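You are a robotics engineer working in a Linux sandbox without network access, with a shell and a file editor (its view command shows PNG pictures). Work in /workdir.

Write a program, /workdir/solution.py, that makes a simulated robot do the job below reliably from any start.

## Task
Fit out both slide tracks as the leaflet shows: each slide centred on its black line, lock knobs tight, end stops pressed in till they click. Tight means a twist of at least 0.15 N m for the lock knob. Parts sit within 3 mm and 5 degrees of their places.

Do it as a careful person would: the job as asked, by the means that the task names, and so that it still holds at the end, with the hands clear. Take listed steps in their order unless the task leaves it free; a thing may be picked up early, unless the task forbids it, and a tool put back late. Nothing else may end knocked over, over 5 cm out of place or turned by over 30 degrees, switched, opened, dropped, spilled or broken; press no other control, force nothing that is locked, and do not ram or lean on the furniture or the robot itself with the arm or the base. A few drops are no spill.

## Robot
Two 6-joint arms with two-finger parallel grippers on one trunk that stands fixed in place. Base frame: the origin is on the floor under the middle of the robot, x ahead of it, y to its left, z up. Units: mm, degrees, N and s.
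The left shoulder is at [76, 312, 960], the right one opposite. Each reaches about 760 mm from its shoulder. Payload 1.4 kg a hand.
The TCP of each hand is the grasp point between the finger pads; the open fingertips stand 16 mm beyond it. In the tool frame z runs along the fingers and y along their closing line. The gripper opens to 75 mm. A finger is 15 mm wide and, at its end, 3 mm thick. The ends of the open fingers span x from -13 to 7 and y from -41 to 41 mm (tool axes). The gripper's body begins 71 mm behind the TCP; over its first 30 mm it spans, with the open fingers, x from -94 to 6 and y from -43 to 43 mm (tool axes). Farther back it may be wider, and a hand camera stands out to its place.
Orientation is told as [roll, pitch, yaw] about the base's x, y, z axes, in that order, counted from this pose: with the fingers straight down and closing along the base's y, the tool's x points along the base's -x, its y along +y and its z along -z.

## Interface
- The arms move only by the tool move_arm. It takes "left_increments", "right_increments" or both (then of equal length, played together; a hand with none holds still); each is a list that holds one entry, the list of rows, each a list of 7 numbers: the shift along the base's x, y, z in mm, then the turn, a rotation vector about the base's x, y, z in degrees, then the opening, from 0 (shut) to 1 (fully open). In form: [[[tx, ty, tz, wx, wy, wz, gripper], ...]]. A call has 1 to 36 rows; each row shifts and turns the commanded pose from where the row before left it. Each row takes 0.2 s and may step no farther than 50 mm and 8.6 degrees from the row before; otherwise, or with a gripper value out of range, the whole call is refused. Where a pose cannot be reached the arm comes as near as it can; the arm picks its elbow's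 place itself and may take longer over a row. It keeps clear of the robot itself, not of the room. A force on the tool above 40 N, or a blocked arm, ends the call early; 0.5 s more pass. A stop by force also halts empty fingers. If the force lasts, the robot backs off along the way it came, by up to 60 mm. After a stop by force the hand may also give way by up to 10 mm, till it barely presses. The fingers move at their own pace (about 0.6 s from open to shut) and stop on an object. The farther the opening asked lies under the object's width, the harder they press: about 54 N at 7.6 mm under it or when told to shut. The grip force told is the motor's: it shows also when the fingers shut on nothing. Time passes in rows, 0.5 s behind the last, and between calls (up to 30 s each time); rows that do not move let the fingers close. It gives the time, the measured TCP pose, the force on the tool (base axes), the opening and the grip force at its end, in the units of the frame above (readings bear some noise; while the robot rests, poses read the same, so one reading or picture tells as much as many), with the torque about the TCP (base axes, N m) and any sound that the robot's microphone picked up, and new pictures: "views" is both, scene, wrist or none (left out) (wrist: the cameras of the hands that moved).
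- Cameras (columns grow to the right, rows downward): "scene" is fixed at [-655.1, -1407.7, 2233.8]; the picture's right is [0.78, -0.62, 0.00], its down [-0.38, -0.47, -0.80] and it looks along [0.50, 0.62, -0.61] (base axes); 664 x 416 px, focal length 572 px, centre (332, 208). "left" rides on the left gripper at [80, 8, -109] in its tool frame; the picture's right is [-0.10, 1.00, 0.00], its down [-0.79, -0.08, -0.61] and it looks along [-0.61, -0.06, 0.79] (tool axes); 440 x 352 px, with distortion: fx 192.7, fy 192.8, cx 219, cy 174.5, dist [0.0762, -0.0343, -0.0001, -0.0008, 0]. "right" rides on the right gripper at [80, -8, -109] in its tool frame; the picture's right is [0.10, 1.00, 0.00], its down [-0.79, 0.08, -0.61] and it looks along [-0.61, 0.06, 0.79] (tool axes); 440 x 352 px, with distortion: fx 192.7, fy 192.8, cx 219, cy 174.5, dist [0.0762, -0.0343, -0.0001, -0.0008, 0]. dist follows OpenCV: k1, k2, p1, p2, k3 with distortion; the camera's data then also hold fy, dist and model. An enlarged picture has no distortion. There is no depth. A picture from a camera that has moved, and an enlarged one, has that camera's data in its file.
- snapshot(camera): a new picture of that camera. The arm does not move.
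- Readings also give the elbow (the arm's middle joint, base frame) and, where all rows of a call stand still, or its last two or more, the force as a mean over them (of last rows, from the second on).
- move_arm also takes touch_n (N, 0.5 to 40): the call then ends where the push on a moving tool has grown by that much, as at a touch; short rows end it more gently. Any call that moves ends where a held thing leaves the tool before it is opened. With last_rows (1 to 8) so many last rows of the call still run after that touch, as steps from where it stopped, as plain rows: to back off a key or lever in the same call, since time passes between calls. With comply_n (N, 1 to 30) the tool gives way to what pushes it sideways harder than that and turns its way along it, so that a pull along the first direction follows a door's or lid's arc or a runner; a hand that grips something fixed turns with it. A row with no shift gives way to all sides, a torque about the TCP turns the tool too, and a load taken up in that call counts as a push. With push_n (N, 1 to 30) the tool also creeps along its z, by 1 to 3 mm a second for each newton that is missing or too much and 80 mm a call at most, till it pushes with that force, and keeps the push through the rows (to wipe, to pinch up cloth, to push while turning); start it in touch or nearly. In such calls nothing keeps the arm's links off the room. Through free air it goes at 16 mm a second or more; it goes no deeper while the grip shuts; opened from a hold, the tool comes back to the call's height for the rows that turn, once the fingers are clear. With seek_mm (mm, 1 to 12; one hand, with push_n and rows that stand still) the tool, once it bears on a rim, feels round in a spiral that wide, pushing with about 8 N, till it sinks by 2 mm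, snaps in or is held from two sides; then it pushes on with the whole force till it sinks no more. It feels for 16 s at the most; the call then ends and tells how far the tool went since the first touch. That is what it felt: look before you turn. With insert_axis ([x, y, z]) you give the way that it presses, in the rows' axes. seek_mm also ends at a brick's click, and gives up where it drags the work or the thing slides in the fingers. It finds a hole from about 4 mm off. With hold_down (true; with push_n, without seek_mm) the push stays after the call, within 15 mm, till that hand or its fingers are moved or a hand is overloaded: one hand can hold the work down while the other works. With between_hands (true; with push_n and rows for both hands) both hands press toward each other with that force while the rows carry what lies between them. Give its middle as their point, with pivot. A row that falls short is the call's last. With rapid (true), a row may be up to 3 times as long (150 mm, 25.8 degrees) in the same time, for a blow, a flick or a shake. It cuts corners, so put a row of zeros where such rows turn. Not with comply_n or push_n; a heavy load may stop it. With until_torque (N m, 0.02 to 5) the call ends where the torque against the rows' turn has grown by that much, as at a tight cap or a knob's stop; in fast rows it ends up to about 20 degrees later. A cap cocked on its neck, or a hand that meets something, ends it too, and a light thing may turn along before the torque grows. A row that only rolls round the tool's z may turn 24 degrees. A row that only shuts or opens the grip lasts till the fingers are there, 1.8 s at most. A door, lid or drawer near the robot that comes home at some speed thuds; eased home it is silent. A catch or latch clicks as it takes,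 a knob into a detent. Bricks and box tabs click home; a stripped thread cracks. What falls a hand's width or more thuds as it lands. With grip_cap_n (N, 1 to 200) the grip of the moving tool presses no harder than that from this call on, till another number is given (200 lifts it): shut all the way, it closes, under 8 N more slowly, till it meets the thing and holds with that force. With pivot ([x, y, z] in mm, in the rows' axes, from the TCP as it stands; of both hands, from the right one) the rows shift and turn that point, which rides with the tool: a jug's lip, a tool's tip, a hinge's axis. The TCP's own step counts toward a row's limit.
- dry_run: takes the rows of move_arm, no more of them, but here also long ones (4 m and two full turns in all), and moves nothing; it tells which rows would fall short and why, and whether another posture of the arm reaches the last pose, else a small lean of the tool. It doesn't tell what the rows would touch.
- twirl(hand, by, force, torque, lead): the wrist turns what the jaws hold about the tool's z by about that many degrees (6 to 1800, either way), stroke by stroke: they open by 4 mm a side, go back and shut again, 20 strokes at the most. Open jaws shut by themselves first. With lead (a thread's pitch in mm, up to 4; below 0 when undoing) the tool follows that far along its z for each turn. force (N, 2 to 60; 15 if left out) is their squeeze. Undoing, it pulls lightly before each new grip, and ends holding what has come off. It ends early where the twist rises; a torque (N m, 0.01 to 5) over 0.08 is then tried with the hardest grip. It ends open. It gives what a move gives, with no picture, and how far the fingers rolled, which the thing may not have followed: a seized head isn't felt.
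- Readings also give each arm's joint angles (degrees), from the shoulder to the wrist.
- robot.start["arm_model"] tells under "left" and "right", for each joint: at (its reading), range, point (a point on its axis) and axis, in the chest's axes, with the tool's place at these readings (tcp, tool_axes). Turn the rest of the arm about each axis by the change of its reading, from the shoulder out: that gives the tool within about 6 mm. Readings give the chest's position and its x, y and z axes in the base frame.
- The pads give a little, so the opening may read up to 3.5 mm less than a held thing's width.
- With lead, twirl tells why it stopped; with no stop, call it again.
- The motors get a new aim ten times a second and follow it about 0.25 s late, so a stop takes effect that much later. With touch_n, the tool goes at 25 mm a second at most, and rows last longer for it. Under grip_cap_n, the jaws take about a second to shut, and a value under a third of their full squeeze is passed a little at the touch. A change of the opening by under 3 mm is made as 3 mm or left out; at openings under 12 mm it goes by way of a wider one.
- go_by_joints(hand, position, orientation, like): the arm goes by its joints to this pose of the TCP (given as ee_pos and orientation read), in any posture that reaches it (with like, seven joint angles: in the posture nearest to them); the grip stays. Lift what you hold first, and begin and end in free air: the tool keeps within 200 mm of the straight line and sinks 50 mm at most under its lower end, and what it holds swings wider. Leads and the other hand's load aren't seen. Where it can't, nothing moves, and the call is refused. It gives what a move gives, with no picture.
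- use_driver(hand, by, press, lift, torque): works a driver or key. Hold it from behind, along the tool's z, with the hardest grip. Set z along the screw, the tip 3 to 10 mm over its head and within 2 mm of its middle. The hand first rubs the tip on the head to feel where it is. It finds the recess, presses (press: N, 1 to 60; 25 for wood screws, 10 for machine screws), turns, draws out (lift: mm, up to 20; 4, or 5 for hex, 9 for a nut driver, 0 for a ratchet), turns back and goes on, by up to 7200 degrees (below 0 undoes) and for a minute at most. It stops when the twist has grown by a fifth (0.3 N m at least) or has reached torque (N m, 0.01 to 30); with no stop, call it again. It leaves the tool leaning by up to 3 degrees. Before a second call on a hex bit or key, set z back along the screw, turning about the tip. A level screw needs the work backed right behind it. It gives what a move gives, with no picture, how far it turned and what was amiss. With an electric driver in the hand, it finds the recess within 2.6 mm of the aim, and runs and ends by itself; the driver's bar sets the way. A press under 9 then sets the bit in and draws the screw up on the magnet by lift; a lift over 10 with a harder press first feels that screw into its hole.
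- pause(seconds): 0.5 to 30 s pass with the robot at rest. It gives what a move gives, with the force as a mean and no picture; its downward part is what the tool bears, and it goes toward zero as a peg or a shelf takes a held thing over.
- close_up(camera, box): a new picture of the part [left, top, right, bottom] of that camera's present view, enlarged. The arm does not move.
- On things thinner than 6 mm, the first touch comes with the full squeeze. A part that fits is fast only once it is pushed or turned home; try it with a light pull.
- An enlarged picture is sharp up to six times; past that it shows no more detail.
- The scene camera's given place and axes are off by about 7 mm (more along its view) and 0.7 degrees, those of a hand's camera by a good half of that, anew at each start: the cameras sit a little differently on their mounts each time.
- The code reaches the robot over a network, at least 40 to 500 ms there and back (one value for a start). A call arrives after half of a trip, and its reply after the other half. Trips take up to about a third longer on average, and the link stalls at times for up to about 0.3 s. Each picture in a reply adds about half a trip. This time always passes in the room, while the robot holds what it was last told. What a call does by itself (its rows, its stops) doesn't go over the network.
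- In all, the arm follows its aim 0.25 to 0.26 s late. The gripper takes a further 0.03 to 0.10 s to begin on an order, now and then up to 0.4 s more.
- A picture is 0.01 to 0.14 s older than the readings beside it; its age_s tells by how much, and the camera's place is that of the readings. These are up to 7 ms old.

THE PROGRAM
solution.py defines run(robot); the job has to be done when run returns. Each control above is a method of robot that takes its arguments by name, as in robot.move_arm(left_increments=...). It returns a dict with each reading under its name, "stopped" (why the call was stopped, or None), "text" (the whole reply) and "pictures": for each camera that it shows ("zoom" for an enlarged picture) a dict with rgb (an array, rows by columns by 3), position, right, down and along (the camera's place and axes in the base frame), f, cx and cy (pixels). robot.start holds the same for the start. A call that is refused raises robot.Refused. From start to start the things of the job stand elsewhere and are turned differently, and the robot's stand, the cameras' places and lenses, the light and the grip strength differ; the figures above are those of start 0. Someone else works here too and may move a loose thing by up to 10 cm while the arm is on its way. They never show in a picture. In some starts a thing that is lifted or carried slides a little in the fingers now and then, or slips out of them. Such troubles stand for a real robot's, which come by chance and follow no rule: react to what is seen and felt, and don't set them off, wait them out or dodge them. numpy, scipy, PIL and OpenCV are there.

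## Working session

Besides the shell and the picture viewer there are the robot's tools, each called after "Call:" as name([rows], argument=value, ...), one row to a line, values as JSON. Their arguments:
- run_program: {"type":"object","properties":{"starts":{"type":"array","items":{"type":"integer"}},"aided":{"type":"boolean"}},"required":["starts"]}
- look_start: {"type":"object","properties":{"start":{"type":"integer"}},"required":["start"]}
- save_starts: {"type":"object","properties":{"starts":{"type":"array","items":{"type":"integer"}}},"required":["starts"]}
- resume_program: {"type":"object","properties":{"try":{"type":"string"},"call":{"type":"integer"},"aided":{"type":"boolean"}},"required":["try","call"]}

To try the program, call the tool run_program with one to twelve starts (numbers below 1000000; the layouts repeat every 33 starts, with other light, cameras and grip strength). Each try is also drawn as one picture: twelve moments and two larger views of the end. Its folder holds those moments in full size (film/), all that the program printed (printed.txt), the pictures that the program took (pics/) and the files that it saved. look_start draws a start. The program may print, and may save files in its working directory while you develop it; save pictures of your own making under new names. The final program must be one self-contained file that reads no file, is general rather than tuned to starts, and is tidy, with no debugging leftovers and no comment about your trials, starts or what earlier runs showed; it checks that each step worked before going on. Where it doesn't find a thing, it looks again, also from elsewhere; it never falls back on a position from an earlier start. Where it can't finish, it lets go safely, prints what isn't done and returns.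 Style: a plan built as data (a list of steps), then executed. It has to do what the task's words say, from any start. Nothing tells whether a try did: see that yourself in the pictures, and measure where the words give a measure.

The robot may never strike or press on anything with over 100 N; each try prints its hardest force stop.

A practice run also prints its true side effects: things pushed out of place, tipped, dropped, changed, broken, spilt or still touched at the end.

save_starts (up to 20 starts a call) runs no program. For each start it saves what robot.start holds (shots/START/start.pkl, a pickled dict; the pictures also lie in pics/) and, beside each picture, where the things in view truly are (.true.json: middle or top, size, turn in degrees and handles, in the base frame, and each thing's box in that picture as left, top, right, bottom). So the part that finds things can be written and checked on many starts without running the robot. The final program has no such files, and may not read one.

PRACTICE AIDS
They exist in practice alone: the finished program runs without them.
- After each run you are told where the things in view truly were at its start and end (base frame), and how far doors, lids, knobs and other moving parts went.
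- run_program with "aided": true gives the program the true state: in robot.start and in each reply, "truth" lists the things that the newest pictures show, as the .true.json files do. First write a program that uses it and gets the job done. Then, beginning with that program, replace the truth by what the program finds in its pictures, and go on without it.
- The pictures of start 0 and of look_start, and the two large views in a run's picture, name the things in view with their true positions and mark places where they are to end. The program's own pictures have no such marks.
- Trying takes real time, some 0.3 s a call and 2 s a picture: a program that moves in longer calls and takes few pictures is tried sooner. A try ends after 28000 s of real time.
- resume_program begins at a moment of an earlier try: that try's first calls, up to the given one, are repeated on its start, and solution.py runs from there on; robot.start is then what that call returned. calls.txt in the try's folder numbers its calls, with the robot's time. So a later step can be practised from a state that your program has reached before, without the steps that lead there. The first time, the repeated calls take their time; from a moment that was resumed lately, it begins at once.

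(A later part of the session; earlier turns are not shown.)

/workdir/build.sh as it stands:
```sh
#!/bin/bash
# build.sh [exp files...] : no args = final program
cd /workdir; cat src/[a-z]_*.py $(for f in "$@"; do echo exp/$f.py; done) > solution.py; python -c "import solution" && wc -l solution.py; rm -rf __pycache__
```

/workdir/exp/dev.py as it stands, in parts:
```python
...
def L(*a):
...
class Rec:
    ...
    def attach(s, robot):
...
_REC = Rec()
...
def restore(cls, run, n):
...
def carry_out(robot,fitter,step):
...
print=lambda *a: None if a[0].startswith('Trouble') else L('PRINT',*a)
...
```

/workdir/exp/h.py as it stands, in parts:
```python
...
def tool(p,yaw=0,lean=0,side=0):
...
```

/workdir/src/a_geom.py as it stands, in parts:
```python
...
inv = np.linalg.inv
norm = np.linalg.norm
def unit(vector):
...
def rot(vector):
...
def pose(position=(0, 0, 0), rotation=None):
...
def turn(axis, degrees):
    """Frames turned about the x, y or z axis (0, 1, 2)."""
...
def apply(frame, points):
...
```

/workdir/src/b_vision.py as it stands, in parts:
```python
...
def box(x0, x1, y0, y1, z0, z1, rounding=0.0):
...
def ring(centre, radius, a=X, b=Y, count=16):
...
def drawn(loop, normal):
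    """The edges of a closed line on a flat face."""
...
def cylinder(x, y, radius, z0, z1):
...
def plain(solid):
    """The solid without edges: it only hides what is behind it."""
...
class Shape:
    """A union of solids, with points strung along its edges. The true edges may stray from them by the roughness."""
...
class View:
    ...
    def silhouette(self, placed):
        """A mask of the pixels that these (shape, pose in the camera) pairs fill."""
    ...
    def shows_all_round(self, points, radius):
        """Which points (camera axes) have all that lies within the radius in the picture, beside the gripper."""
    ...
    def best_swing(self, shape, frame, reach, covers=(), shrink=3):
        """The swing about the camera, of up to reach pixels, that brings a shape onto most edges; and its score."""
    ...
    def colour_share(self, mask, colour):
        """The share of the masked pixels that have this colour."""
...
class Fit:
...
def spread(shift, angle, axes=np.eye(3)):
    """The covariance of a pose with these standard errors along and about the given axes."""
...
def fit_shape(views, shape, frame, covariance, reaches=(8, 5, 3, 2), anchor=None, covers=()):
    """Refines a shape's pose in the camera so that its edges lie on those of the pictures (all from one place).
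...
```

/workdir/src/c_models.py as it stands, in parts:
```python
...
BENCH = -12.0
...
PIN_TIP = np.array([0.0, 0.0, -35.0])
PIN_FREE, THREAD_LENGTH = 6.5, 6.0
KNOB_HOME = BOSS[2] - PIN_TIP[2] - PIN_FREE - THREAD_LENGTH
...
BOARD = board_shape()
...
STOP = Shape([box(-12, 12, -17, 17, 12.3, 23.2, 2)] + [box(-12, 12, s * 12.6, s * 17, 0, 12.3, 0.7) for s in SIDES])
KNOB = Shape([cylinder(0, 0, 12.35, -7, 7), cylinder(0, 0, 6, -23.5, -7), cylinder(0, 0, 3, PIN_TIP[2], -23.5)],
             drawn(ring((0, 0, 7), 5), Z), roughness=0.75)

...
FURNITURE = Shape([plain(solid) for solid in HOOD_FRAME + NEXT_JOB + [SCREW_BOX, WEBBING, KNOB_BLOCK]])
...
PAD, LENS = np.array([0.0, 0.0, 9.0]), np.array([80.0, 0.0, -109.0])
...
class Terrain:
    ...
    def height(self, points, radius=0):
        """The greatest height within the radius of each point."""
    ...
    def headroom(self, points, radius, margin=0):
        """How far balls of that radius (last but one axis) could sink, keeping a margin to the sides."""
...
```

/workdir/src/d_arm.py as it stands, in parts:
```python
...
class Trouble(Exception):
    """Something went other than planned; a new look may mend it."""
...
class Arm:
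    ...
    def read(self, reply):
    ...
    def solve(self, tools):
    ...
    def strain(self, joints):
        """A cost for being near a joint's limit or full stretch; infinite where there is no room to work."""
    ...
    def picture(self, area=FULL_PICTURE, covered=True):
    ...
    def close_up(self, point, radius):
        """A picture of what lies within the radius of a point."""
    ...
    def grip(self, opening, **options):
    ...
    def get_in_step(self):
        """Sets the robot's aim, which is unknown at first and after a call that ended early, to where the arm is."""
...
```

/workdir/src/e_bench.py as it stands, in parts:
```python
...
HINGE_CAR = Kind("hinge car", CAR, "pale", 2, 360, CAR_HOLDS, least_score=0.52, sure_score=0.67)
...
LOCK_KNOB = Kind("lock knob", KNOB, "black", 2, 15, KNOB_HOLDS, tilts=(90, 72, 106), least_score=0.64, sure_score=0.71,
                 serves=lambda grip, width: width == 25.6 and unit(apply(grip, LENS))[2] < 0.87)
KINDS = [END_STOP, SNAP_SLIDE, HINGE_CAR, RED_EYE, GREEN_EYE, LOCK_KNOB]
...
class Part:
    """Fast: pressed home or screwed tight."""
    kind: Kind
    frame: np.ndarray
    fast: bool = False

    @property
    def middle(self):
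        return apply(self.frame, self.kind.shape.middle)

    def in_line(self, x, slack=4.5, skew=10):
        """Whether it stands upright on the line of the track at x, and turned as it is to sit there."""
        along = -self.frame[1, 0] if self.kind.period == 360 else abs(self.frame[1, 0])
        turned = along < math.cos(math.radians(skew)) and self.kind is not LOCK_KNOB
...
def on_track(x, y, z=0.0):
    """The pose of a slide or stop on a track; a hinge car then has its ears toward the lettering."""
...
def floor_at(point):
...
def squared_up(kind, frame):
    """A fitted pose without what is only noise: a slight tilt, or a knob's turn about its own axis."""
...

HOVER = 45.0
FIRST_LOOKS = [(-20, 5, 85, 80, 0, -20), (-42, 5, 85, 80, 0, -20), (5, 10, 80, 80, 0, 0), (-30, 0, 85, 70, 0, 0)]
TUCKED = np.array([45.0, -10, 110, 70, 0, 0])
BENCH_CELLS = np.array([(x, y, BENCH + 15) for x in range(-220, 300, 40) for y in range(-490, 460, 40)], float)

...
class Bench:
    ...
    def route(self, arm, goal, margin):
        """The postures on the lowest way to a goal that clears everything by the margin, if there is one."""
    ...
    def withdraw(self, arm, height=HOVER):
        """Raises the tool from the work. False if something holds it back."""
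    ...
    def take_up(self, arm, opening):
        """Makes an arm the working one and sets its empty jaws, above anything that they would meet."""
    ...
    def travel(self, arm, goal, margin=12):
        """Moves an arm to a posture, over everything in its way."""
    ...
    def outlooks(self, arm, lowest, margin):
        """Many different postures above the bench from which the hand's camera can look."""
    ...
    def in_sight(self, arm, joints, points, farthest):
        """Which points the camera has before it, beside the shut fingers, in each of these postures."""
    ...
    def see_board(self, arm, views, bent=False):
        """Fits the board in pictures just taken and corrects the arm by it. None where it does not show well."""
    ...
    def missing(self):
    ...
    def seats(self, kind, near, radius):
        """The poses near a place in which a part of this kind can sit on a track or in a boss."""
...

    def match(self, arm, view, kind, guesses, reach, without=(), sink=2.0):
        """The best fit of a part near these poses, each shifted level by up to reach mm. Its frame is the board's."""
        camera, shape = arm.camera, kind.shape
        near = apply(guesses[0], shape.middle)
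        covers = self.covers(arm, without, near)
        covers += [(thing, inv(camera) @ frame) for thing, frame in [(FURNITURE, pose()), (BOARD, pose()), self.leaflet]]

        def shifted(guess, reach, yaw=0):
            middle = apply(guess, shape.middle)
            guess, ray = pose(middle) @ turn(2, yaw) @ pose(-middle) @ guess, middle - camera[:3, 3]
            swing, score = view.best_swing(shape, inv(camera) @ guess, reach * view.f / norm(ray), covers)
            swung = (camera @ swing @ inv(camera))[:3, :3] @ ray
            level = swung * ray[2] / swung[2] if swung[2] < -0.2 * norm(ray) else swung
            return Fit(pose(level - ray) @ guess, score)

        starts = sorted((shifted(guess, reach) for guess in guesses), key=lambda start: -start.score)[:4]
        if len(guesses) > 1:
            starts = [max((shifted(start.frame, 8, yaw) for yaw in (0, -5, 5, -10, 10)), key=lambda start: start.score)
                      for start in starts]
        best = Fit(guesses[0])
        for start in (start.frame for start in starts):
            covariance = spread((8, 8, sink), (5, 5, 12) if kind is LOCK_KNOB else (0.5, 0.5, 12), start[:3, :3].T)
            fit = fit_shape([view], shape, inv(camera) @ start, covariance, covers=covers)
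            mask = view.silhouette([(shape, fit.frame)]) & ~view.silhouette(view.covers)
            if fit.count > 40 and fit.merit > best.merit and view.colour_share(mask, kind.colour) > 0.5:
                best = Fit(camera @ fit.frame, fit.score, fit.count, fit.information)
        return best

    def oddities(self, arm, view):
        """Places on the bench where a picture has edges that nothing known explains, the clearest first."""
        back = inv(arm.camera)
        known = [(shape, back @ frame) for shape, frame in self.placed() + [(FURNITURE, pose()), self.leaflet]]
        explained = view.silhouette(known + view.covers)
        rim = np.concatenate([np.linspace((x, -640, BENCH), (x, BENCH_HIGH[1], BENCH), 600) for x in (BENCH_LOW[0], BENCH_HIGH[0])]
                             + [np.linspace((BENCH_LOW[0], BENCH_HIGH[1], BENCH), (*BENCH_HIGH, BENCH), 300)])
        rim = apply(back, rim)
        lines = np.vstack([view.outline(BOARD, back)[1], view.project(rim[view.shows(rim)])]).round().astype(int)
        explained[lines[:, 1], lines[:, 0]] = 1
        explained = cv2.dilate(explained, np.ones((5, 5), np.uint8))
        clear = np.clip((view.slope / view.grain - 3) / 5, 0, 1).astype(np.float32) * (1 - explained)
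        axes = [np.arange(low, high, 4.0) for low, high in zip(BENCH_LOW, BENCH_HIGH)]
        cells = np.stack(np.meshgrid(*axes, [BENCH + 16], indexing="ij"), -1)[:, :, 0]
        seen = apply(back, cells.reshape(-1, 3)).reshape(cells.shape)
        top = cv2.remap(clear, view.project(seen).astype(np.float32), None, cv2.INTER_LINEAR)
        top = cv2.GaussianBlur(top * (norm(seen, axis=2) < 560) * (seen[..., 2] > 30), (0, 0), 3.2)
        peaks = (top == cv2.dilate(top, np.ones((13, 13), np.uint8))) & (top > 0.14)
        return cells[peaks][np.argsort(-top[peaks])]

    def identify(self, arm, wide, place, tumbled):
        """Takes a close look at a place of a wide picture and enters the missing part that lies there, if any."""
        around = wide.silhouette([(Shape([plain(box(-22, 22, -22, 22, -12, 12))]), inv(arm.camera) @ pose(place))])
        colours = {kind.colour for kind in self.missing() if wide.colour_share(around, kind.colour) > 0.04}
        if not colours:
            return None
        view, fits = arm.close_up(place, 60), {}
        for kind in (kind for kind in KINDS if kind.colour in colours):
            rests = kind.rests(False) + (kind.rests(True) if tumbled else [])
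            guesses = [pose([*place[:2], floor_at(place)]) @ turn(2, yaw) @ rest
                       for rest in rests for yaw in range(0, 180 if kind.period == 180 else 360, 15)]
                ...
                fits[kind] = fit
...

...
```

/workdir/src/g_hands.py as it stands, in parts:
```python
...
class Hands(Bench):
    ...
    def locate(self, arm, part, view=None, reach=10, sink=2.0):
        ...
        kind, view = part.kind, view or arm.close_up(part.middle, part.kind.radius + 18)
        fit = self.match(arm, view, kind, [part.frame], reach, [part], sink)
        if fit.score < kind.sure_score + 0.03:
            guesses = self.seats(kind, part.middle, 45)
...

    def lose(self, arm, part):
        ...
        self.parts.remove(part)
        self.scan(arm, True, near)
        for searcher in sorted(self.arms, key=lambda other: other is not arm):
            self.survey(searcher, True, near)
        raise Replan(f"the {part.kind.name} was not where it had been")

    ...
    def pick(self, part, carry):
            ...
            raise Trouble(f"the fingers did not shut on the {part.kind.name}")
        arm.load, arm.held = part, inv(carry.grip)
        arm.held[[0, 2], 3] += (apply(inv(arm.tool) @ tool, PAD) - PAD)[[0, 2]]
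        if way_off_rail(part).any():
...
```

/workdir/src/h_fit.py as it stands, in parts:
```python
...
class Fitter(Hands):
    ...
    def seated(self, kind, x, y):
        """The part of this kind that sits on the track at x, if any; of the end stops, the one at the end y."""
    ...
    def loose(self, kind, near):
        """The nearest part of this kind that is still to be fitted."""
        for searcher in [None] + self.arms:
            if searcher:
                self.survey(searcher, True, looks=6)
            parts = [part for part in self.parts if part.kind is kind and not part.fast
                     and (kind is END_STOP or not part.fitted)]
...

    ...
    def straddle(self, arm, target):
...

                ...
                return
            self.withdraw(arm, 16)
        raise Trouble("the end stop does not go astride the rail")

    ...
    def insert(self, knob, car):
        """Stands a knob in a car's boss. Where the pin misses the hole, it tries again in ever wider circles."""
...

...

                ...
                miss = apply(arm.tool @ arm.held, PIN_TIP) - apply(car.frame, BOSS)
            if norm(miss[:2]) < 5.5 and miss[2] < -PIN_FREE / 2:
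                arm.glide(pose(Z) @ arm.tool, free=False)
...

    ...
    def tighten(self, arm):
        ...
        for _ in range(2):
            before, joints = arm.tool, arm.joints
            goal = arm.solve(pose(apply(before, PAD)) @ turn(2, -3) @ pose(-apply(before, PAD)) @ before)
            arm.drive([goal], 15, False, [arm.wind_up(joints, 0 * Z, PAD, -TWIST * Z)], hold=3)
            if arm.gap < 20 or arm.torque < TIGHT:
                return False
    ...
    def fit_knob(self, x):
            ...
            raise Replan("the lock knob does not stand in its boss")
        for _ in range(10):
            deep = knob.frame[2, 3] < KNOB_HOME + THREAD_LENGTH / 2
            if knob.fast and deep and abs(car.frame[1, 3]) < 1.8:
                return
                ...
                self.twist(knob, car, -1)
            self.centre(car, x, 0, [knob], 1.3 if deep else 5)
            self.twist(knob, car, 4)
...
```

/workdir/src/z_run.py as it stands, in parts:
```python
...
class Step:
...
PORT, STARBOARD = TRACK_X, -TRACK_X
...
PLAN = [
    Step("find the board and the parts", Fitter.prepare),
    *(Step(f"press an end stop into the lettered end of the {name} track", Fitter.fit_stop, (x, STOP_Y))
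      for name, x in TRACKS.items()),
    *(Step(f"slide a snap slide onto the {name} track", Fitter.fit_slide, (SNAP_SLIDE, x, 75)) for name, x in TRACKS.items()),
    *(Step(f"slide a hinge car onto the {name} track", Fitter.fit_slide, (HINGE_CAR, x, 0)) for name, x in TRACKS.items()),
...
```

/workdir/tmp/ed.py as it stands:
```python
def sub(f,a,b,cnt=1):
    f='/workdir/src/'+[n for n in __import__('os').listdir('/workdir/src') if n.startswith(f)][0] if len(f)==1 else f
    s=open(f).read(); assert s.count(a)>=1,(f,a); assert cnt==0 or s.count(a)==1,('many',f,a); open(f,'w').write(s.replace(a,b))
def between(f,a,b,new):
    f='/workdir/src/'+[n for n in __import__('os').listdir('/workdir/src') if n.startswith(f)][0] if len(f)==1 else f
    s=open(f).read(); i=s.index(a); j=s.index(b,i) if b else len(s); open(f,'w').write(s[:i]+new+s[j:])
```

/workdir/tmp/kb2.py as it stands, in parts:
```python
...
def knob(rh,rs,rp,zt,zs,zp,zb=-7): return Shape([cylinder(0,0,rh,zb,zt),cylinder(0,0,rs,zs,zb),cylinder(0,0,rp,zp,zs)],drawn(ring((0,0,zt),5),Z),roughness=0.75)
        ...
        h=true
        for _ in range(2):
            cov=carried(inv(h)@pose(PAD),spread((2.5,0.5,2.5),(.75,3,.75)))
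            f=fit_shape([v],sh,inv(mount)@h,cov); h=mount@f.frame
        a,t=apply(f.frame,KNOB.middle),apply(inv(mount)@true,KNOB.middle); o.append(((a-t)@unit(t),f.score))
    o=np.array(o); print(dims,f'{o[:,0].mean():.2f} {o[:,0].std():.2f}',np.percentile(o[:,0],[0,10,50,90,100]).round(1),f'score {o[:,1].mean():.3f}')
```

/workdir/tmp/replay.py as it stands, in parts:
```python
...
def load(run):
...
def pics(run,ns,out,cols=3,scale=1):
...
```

```bash
cd /workdir && cp -r src old/src_035 && python - <<'E'
exec(open('/workdir/tmp/ed.py').read())
sub('c','''KNOB = Shape([cylinder(0, 0, 12.35, -7, 7), cylinder(0, 0, 6, -23.5, -7), cylinder(0, 0, 3, PIN_TIP[2], -23.5)],
             drawn(ring((0, 0, 7), 5), Z), roughness=0.75)''','''KNOB = Shape([cylinder(0, 0, 12.2, -7, 6.9), cylinder(0, 0, 5.9, -23, -7), cylinder(0, 0, 3, PIN_TIP[2], -23)],
             drawn(ring((0, 0, 6.9), 5), Z), roughness=0.75)''')
sub('h','''            if norm(miss[:2]) < 5.5 and miss[2] < -PIN_FREE / 2:''','''            if norm(miss[:2]) < 5.5 and abs(miss[2] + PIN_FREE) < PIN_FREE / 2:''')
sub('h','''            self.withdraw(arm, 16)
        raise Trouble("the lock knob's pin''','''            self.withdraw(arm, 16 - min(miss[2], 0))
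        raise Trouble("the lock knob's pin''')
sub('h','''        for _ in range(2):
            before, joints = arm.tool, arm.joints
            goal = arm.solve(pose(apply(before, PAD)) @ turn(2, -3) @ pose(-apply(before, PAD)) @ before)
''','''        before, joints = arm.tool, arm.joints
        for angle in (3, 4.5):
            goal = arm.solve(pose(apply(before, PAD)) @ turn(2, -angle) @ pose(-apply(before, PAD)) @ before)
''')
sub('h','''        for _ in range(10):
            deep = knob.frame[2, 3] < KNOB_HOME + THREAD_LENGTH / 2
            if knob.fast and deep and abs(car.frame[1, 3]) < 1.8:''','''        for tries in range(12):
            deep = knob.frame[2, 3] < KNOB_HOME + THREAD_LENGTH / 2
            if knob.fast and deep and abs(car.frame[1, 3]) < 1.2 + 0.08 * tries:''')
sub('h','1.3 if deep else 5','1.1 if deep else 5')
# propped parts
sub('e','''    """Fast: pressed home or screwed tight."""
    kind: Kind
    frame: np.ndarray
    fast: bool = False
''','''    """Fast: pressed home or screwed tight. Propped: fallen onto or against something."""
    kind: Kind
    frame: np.ndarray
    fast: bool = False
    propped: bool = False
''')
sub('e','''HOVER = 45.0
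''','''HOVER = 45.0
AS_LAID, TUMBLED, PROPPED = range(3)
ANY_TURN = Rotation.random(1200, 0).as_matrix()
''')
between('e','    def match(self','    def oddities','''    def heaps(self, kind, eye, place):
        """Poses, turned every way, in which a part rests on whatever there is on the line of sight to a place."""
        terrain, shape = self.terrain(), kind.shape
        spots = place + unit(eye - place) * np.arange(-12, 100, 4)[:, None]
        frames = []
        for rotation in ANY_TURN[::4 if kind is LOCK_KNOB else 1]:
            points = spots[:, None] + (shape.points[::5] - shape.middle) @ rotation.T
            frames.append(pose(spots[(terrain.headroom(points, 0) > -5).argmax()], rotation) @ pose(-shape.middle))
        return frames

    def match(self, arm, view, kind, guesses, reach, without=(), sink=2.0, propped=False):
        """The best fit of a part near these poses, each shifted level by up to reach mm. Its frame is the board's."""
        camera, shape = arm.camera, kind.shape
        near = apply(guesses[0], shape.middle)
        covers = self.covers(arm, without, near)
        covers += [(thing, inv(camera) @ frame) for thing, frame in [(FURNITURE, pose()), (BOARD, pose()), self.leaflet]]

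        def shifted(guess, reach, twist=(0, 0, 0)):
            middle = apply(guess, shape.middle)
            guess, ray = pose(middle, rot(twist)) @ pose(-middle) @ guess, middle - camera[:3, 3]
            swing, score = view.best_swing(shape, inv(camera) @ guess, reach * view.f / norm(ray), covers)
            swung = (camera @ swing @ inv(camera))[:3, :3] @ ray
            level = swung * ray[2] / swung[2] if swung[2] < -0.2 * norm(ray) else swung
            return Fit(pose(level - ray) @ guess, score)

        if propped:
            keep, twists, shifts, angles = 16, list(itertools.product((0, -8, 8), repeat=3)), 10, 12
        else:
            keep, twists, shifts = 4, [Z * yaw for yaw in (0, -5, 5, -10, 10)], (8, 8, sink)
            angles = (5, 5, 12) if kind is LOCK_KNOB else (0.5, 0.5, 12)
        starts = sorted((shifted(guess, reach) for guess in guesses), key=lambda start: -start.score)[:keep]
        if len(guesses) > 1 or propped:
            starts = [max((shifted(start.frame, 8, twist) for twist in twists), key=lambda start: start.score)
                      for start in starts]
        best = Fit(guesses[0])
        for start in (start.frame for start in starts):
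            fit = fit_shape([view], shape, inv(camera) @ start, spread(shifts, angles, start[:3, :3].T), covers=covers)
            mask = view.silhouette([(shape, fit.frame)]) & ~view.silhouette(view.covers)
            if fit.count > 40 and fit.merit > best.merit and view.colour_share(mask, kind.colour) > 0.5:
                best = Fit(camera @ fit.frame, fit.score, fit.count, fit.information)
        return best

''')
between('e','    def identify(self',None,'''    def identify(self, arm, wide, place, lie):
        """Takes a close look at a place of a wide picture and enters the missing part that lies there, if any."""
        around = wide.silhouette([(Shape([plain(box(-22, 22, -22, 22, -12, 12))]), inv(arm.camera) @ pose(place))])
        colours = {kind.colour for kind in self.missing() if wide.colour_share(around, kind.colour) > 0.04}
        if not colours:
            return None
        view, fits = arm.close_up(place, 60), {}
        for kind in (kind for kind in KINDS if kind.colour in colours):
            if lie == PROPPED:
                guesses = self.heaps(kind, arm.camera[:3, 3], place)
            else:
                rests = kind.rests(False) + (kind.rests(True) if lie == TUMBLED else [])
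                guesses = [pose([*place[:2], floor_at(place)]) @ turn(2, yaw) @ rest
                           for rest in rests for yaw in range(0, 180 if kind.period == 180 else 360, 15)]
                guesses += self.seats(kind, place, 60) if lie == TUMBLED else []
            fit = self.match(arm, view, kind, guesses, 10 + 0.6 * kind.radius, propped=lie == PROPPED)
            if fit.score > kind.sure_score and fit.count > 80:
                fits[kind] = fit
        kind = max(fits, key=lambda kind: fits[kind].merit, default=None)
        if kind in self.missing():
            part = Part(kind, squared_up(kind, fits[kind].frame), propped=lie == PROPPED)
            if all(norm(part.middle - other.middle) > (12 if part.propped else 24) for other in self.parts):
                self.parts.append(part)
                return part
        return None

    def scan(self, arm, lie, near=None):
        """Enters the missing parts that a wide picture from here shows whole. Tells which cells it has covered."""
        view = arm.picture()
        self.see_board(arm, [view])
        places, tried = self.oddities(arm, view), []
        places = places[view.shows_all_round(apply(inv(arm.camera), places), 36)]
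        if lie == PROPPED:
            places = places[self.terrain().height(places, 36) > BENCH]
        places = [place for place in places if lie != AS_LAID or floor_at(place * 1.1) == BENCH]
        if near is not None:
            places.sort(key=lambda place: norm(place - near))
        for place in places:
            taken = tried + [part.middle for part in self.parts if lie != PROPPED]
            if self.missing() and len(tried) < (4 if lie == PROPPED else 10) and all(norm((place - other)[:2]) > 28 for other in taken):
                if not self.identify(arm, view, place, lie):
                    tried.append(place)
        return view.shows_all_round(apply(inv(arm.camera), BENCH_CELLS), 50)

    def survey(self, arm, lie=AS_LAID, near=None, looks=5):
        """Looks over the arm's side of the bench till nothing is missing, first of all near a place."""
        wanted = 1.0 * (BENCH_CELLS[:, 1] * arm.side > -60)
        if near is not None:
            wanted += 20 * (norm(BENCH_CELLS - near, axis=1) < 140)
        wanted *= self.terrain(self.parts).height(BENCH_CELLS) < 20
        for _ in range(looks):
            if not self.missing() or wanted.sum() < 3:
                return
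            joints = self.outlooks(arm, 130, 20)
            sights = self.in_sight(arm, joints, BENCH_CELLS, 430)
            best = (sights @ wanted).argmax()
            self.take_up(arm, 0)
            self.travel(arm, joints[best])
            wanted *= np.where(self.scan(arm, lie, near), np.where(sights[best], 0.02, 0.5), 1)
''')
sub('g','''        fit = self.match(arm, view, kind, [part.frame], reach, [part], sink)
        if fit.score < kind.sure_score + 0.03:''','''        fit = self.match(arm, view, kind, [part.frame], reach, [part], sink, part.propped)
        if fit.score < kind.sure_score + 0.03:''')
sub('g','''        self.scan(arm, True, near)
        for searcher in sorted(self.arms, key=lambda other: other is not arm):
            self.survey(searcher, True, near)
''','''        self.scan(arm, TUMBLED, near)
        for searcher, lie in itertools.product(sorted(self.arms, key=lambda other: other is not arm), (TUMBLED, PROPPED)):
            self.survey(searcher, lie, near)
''')
sub('g','''        arm.load, arm.held = part, inv(carry.grip)
''','''        arm.load, arm.held, part.propped = part, inv(carry.grip), False
''')
sub('h','''        for searcher in [None] + self.arms:
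            if searcher:
                self.survey(searcher, True, looks=6)
''','''        for lie, searcher in [(AS_LAID, None), *itertools.product((TUMBLED, PROPPED), self.arms)]:
            if searcher:
                self.survey(searcher, lie, looks=6)
''')
E
cat > exp/t2.py <<'E'

# sabotage: drop loads near the board
_hover=Hands.hover; _DROPPED=[]; _RNG=np.random.default_rng(int(os.getcwd().split('start')[-1])+int(os.getcwd().split('/')[-1][:3]))
def hover(self,arm,tool,height=HOVER):
    if arm.load and abs(tool[0,3])<110 and abs(tool[1,3])<240 and _DROPPED.count(arm.load.kind)<1 and _RNG.random()<_P_DROP:
        _DROPPED.append(arm.load.kind); here=arm.tool[:3,3]
        for _ in range(30):
            p=tool[:3,3]+unit(here-tool[:3,3])*_RNG.uniform(0,110)+_RNG.normal(0,8,3); p[2]=tool[2,3]+height+_RNG.uniform(0,35)
            q=arm.solve(pose(p,tool[:3,:3]))
            if np.isfinite(arm.strain(q)) and self.route(arm,q,12): break
        self.travel(arm,q); L('DROP',arm.load.kind.name,p.round()); arm.grip(arm.gap+12); arm.grip(0)
        raise Trouble('dropped on purpose')
    return _hover(self,arm,tool,height)
Hands.hover=hover; _P_DROP=0.7
E
./build.sh dev t2
```

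```text
Traceback (most recent call last):
  File "<string>", line 1, in <module>
    import solution
  File "/workdir/solution.py", line 2254, in <module>
    _hover=Hands.hover; _DROPPED=[]; _RNG=np.random.default_rng(int(os.getcwd().split('start')[-1])+int(os.getcwd().split('/')[-1][:3]))
                                                                ~~~^^^^^^^^^^^^^^^^^^^^^^^^^^^^^^^^
ValueError: invalid literal for int() with base 10: '/workdir'
```

```bash
cd /workdir && sed -i "s/_RNG=np.random.default_rng(.*/_RNG=np.random.default_rng(int(''.join(c for c in os.getcwd() if c.isdigit()) or 0))/" exp/t2.py && ls runs/035_start43/state_* && cat > exp/t1.py <<'E'

def run(robot):
    _REC.attach(robot); b,ex=restore(Fitter,'035_start43',_N); _REC.n=858
    try:
        for a in b.arms: a.read(robot.start); a.get_in_step()
        b.busy=b.arms[1]; b.arms[1].opening=0
        knob=[p for p in b.parts if p.kind is LOCK_KNOB and not p.fitted][0]; b.parts.remove(knob)
        b.survey(b.arms[1],PROPPED,np.array([-47,-17,45.]))
        for step in PLAN[10:11]:
            if not carry_out(_REC,b,step): L('FAILED'); break
    except Exception: L('CRASH',traceback.format_exc())
    L('END',f'[real {time.time() - _T0:.0f}]')
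E
grep STEP runs/035_start43/dev.txt | tail -2
```

```text
runs/035_start43/state_0.pkl
runs/035_start43/state_106.pkl
runs/035_start43/state_145.pkl
runs/035_start43/state_179.pkl
runs/035_start43/state_235.pkl
runs/035_start43/state_304.pkl
runs/035_start43/state_394.pkl
runs/035_start43/state_459.pkl
runs/035_start43/state_513.pkl
runs/035_start43/state_563.pkl
runs/035_start43/state_800.pkl
 563  STEP screw a lock knob tight in the port hinge car [real 1108]
 800  STEP screw a lock knob tight in the starboard hinge car [real 1801]
```

```bash
cd /workdir && sed -i 's/_N)/800)/' exp/t1.py && ./build.sh dev t1
```

```text
2263 solution.py
```

Call:
resume_program(try="035_start43", call=858, aided=true)

```text
start 43: the program ran to its end; ended at 3726 s after 1667 calls; force stops 0; side effects: none; picture: runs/036_start43/film.png
truly, at the start (base frame, mm): snap slide middle [665.0, -144.0, 752.0], turned 137.0 degrees; hinge car middle [357.0, 120.0, 762.0], turned -85.0 degrees; eye slide middle [536.0, -351.0, 760.0], turned 147.0 degrees; snap slide middle [486.0, -203.0, 752.0], turned -141.0 degrees; hinge car middle [414.0, -223.0, 762.0], turned 47.0 degrees; eye slide middle [642.0, -288.0, 760.0], turned 87.0 degrees; lock knob middle [463.0, 514.0, 752.0], turned -146.0 degrees; lock knob middle [545.0, 409.0, 752.0], turned -174.0 degrees; end stop middle [376.0, 335.0, 751.0], turned 89.0 degrees; end stop middle [411.0, 438.0, 751.0], turned -118.0 degrees; end stop middle [635.0, 377.0, 751.0], turned 66.0 degrees; end stop middle [535.0, 528.0, 751.0], turned 65.0 degrees
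truly, at the end (base frame, mm): snap slide middle [558.0, 175.0, 764.0], turned 89.0 degrees; hinge car middle [463.0, 97.0, 774.0], turned -90.0 degrees; eye slide middle [462.0, 26.0, 772.0], turned -90.0 degrees; snap slide middle [461.0, 175.0, 764.0], turned -90.0 degrees; hinge car middle [558.0, 101.0, 774.0], turned -91.0 degrees; eye slide middle [558.0, 25.0, 772.0], turned 90.0 degrees; lock knob middle [456.0, 95.0, 791.0], turned 69.0 degrees; lock knob middle [558.0, 82.0, 792.0], turned 141.0 degrees; end stop middle [462.0, 228.0, 764.0], turned 90.0 degrees; end stop middle [411.0, 438.0, 751.0], turned -118.0 degrees; end stop middle [558.0, 228.0, 764.0], turned 90.0 degrees; end stop middle [535.0, 528.0, 751.0], turned 65.0 degrees; hood bow middle [490.0, -429.0, 836.0], turned 0.0 degrees; hood bow middle [490.0, -501.0, 836.0], turned 0.0 degrees; thumb nut middle [328.0, -650.0, 750.0], turned -90.0 degrees; teak pad middle [490.0, -570.0, 750.0], turned -90.0 degrees
```

```bash
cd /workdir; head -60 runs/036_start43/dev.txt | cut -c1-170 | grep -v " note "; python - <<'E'
import sys; sys.path.insert(0,'/workdir/tmp')
from replay import *
c=load('036_start43'); print([(n,k) for n,k,_,_ in c[:30]])
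E
```

```text
 860  survey left 2 [-47. -17.  45.] { [real 1527]
 861   drive -> True l t1508.3 n1 q[-41.   5. 109.  38. -12. -61.] dq[-0.14 -0.33 -0.3   0.27 -0.23 -0.06] dp[ 0.1 -0.6  3.5] at[-164.4  -57.9  198. ] F[2.3, -1.2, 1.2] g
 863    match -> Fit(0.46,120,[-68.1 -46.6  11.5][  69.9 -118.7  -30. ]) lock knob
 863   identify left View [-72. -44.   4.] 2 -> None 
 864    match -> Fit(0.41,111,[-68.4  62.1  13. ][-66.1 -47.4 -43.6]) lock knob
 864   identify left View [-72.  44.   4.] 2 -> None 
 865    match -> Fit(0.62,58,[ 43.2 -52.3   8.8][ 43.  101.  -98.4]) lock knob
 865   identify left View [ 20. -44.   4.] 2 -> None 
 866    match -> Fit(0.57,60,[41.8 51.6 10.4][-72.   -9.6   5.6]) lock knob
 866   identify left View [20. 44.  4.] 2 -> None 
 867   drive -> True l t1519.5 n1 q[-11.  27.  77.  78.  15. -50.] dq[ 0.01  0.26 -0.8   0.88 -0.19  0.19] dp[-0.2  0.7  1.8] at[-115.4   59.1  214. ] F[-3.7, 0.4, -0.7] 
 869    match -> Fit(0.47,97,[-90.   -3.1   7.6][-105.8  -54.2   85.7]) lock knob
 869   identify left View [-76. -40.   4.] 2 -> None 
 870    match -> Fit(0.80,46,[-58.7  16.1   4. ][ 136.7  -17.9 -101.4]) lock knob
 870   identify left View [-80.  20.   4.] 2 -> None 
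 871    match -> Fit(0.52,48,[ 46.8 -37.    8. ][ -9.4 125.7 114.9]) lock knob
 871   identify left View [ 12. -40.   4.] 2 -> None 
 872    match -> Fit(0.55,102,[ -61.2 -138.2   17.7][ 15.4 -78.6 136.1]) lock knob
 872   identify left View [ -72. -112.    4.] 2 -> None 
 873   drive -> True l t1530.9 n1 q[-34.   4. 117.  37. -21.  20.] dq[-0.13 -0.12 -0.47  0.57 -0.14 -0.34] dp[-0.1 -0.7  2.5] at[-138.6   76.2  178.4] F[2.3, -1.7, 1.3] g
 875    match -> Fit(0.59,73,[-54.2 -45.7  22.1][  0.6 -78.  161.8]) lock knob
 875   identify left View [-76. -40.   4.] 2 -> None 
 876    match -> Fit(0.50,99,[-57.7  52.6  18.9][-97.   -0.2  -6.2]) lock knob
 876   identify left View [-72.  48.   4.] 2 -> None 
 877    match -> Fit(0.57,72,[-66.3  45.6   9.6][ 9.8 53.3 19.2]) lock knob
 877   identify left View [-108.   52.    4.] 2 -> None 
 878    match -> Fit(0.65,64,[ -51.8 -128.7   11.6][-61.5 -31.2 -18.7]) lock knob
 878   identify left View [ -72. -116.    4.] 2 -> None 
 879   drive -> True l t1541.4 n1 q[  4.  11. 108.  42.   5.  -1.] dq[-0.11  0.35 -0.8   0.81 -0.02  0.05] dp[ 0.6 -0.5  1.3] at[-97.9 211.1 166. ] F[-2.9, -0.8, -1.5] ga
 881    match -> Fit(0.41,94,[-64.3  15.2  17.2][51.  38.8 95.8]) lock knob
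 881   identify left View [-72.  32.   4.] 2 -> None 
 882    match -> Fit(0.42,99,[ 32.2 -30.1  27.7][ 33.4 -23.9  73.3]) lock knob
 882   identify left View [ 20. -36.   4.] 2 -> None 
 883    match -> Fit(0.44,122,[32.9 23.7  7.2][ 66.5 118.8  19.1]) lock knob
 883   identify left View [20. 44.  4.] 2 -> None 
 884    match -> Fit(0.53,47,[  44.4 -129.2    8.9][-32.7  96.  138.1]) lock knob
 884   identify left View [  24. -116.    4.] 2 -> None 
 885   drive -> True l t1551.9 n1 q[  8.   3. 118.  60.  -3.  25.] dq[-0.23 -0.46  0.22  0.47 -0.17 -0.15] dp[-2.6 -1.   1.4] at[-222.9  260.5  160. ] F[1.5, 0.1, -0.1] g
 887    match -> Fit(0.67,81,[-58.8 -35.3  25.8][ 32.8 -20.3  62.5]) lock knob
 887   identify left View [-76. -36.   4.] 2 -> None 
 888    match -> Fit(0.53,73,[-53.9  42.   21.3][ 36.5  32.4 -78. ]) lock knob
 888   identify left View [-76.  48.   4.] 2 -> None 
 889    match -> Fit(0.53,60,[-65.8 -14.9   7.7][17.7 58.4 35.7]) lock knob
 889   identify left View [-120.   -4.    4.] 2 -> None 
 890    match -> Fit(0.58,60,[ -51.2 -127.5    9.8][-52.  -57.  -57.6]) lock knob
 890   identify left View [ -72. -116.    4.] 2 -> None 
 890  } -> None 
 890  STEP screw a lock knob tight in the starboard hinge car [real 1613]
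 890  SAVED before step [real 1613]
 890  survey right 1 looks=6 { [real 1613]
 891   drive -> True l t1562.1 n1 q[ 45. -11. 110.  70.   0.  -0.] dq[-0.04 -0.73 -0.06 -0.01  0.06 -0.24] dp[ 0.2 -0.4  2.9] at[-292.3  360.   245.2] F[1.1, -0.4, -1.8] 
 892   grip 0 -> True gap 0.0 force 41.3 at[-291.4 -550.6  241.7]
 893   drive -> True r t1568.0 n1 q[37. 36. 73. 73.  5. 49.] dq[ 0.09  0.31 -0.41  0.26 -0.08  0.15] dp[-0.1  1.1 -0.3] at[-151.5 -157.4  150.9] F[-1.9, -1.8, -0.2] gap0.
 895    match -> Fit(0.51,51,[-18.7  22.2  13.9][  84.5   32.1 -116.1]) lock knob
[(0, 'start'), (859, 'go_by_joints'), (860, 'go_by_joints'), (861, 'move_arm'), (862, 'close_up'), (863, 'close_up'), (864, 'close_up'), (865, 'close_up'), (866, 'close_up'), (867, 'move_arm'), (868, 'close_up'), (869, 'close_up'), (870, 'close_up'), (871, 'close_up'), (872, 'close_up'), (873, 'move_arm'), (874, 'close_up'), (875, 'close_up'), (876, 'close_up'), (877, 'close_up'), (878, 'close_up'), (879, 'move_arm'), (880, 'close_up'), (881, 'close_up'), (882, 'close_up'), (883, 'close_up'), (884, 'close_up'), (885, 'move_arm'), (886, 'close_up'), (887, 'close_up')]
```

```bash
cd /workdir && python - <<'E'
import sys; sys.path.insert(0,'/workdir/tmp')
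from replay import *
pics('036_start43',[n-858 for n in (862,863,869,875,887,889)],'/workdir/tmp/p.png',3,1)
E
```

```text
(no output)
```

View /workdir/tmp/p.png

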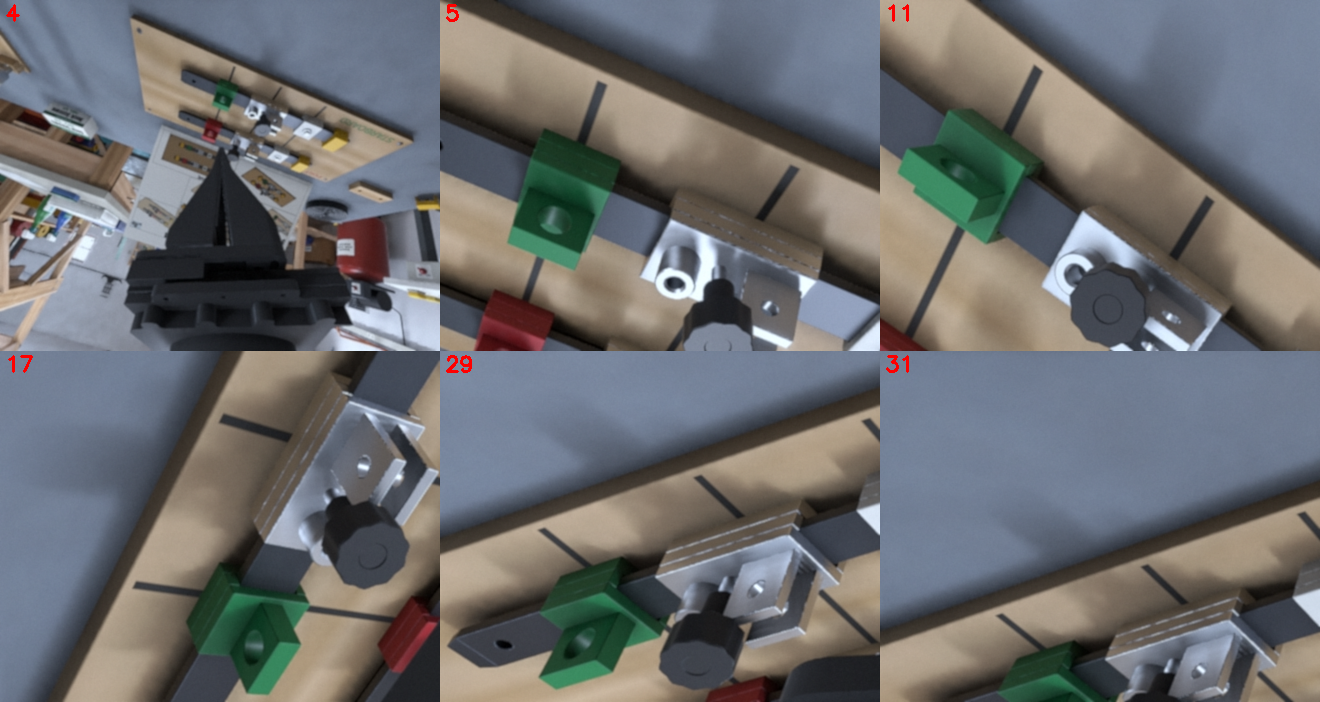

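```bash
cd /workdir && python - <<'E'
exec(open('/workdir/tmp/ed.py').read())
sub('e','''        places, tried = self.oddities(arm, view), []
        places = places[view''','''        places, tried = self.oddities(arm, view), []
        if near is not None and lie == PROPPED:
            places = np.vstack([[*near[:2], self.terrain().height(near, 10) + 12], places])
        places = places[view''')
E
cat >> exp/t2.py <<'E'
_survey=Bench.survey
def survey(self,arm,lie=AS_LAID,*a,**k):
    self.count=getattr(self,'count',0)+(lie==PROPPED and bool(self.missing()))
    if self.count>2 and self.missing(): raise KeyboardInterrupt
    r=_survey(self,arm,lie,*a,**k)
    if not self.missing(): self.count=0
    return r
Bench.survey=survey
_run2=run
def run(robot):
    try: _run2(robot)
    except KeyboardInterrupt: L('END gave up')
PLAN[:]=PLAN[:10]
_ins=Fitter.fit_knob
def _only_insert(self,x):
    if not self.seated(LOCK_KNOB,x,0): self.insert(self.loose(LOCK_KNOB,on_track(x,0)),self.seated(HINGE_CAR,x,0))
PLAN[9]=Step('insert knob',_only_insert,(PORT,)); PLAN.append(Step('insert knob',_only_insert,(STARBOARD,)))
E
./build.sh dev t2; rm -f runs/036_start43/calls.pkl runs/03[0-4]*/calls.pkl
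```

```text
2284 solution.py
```

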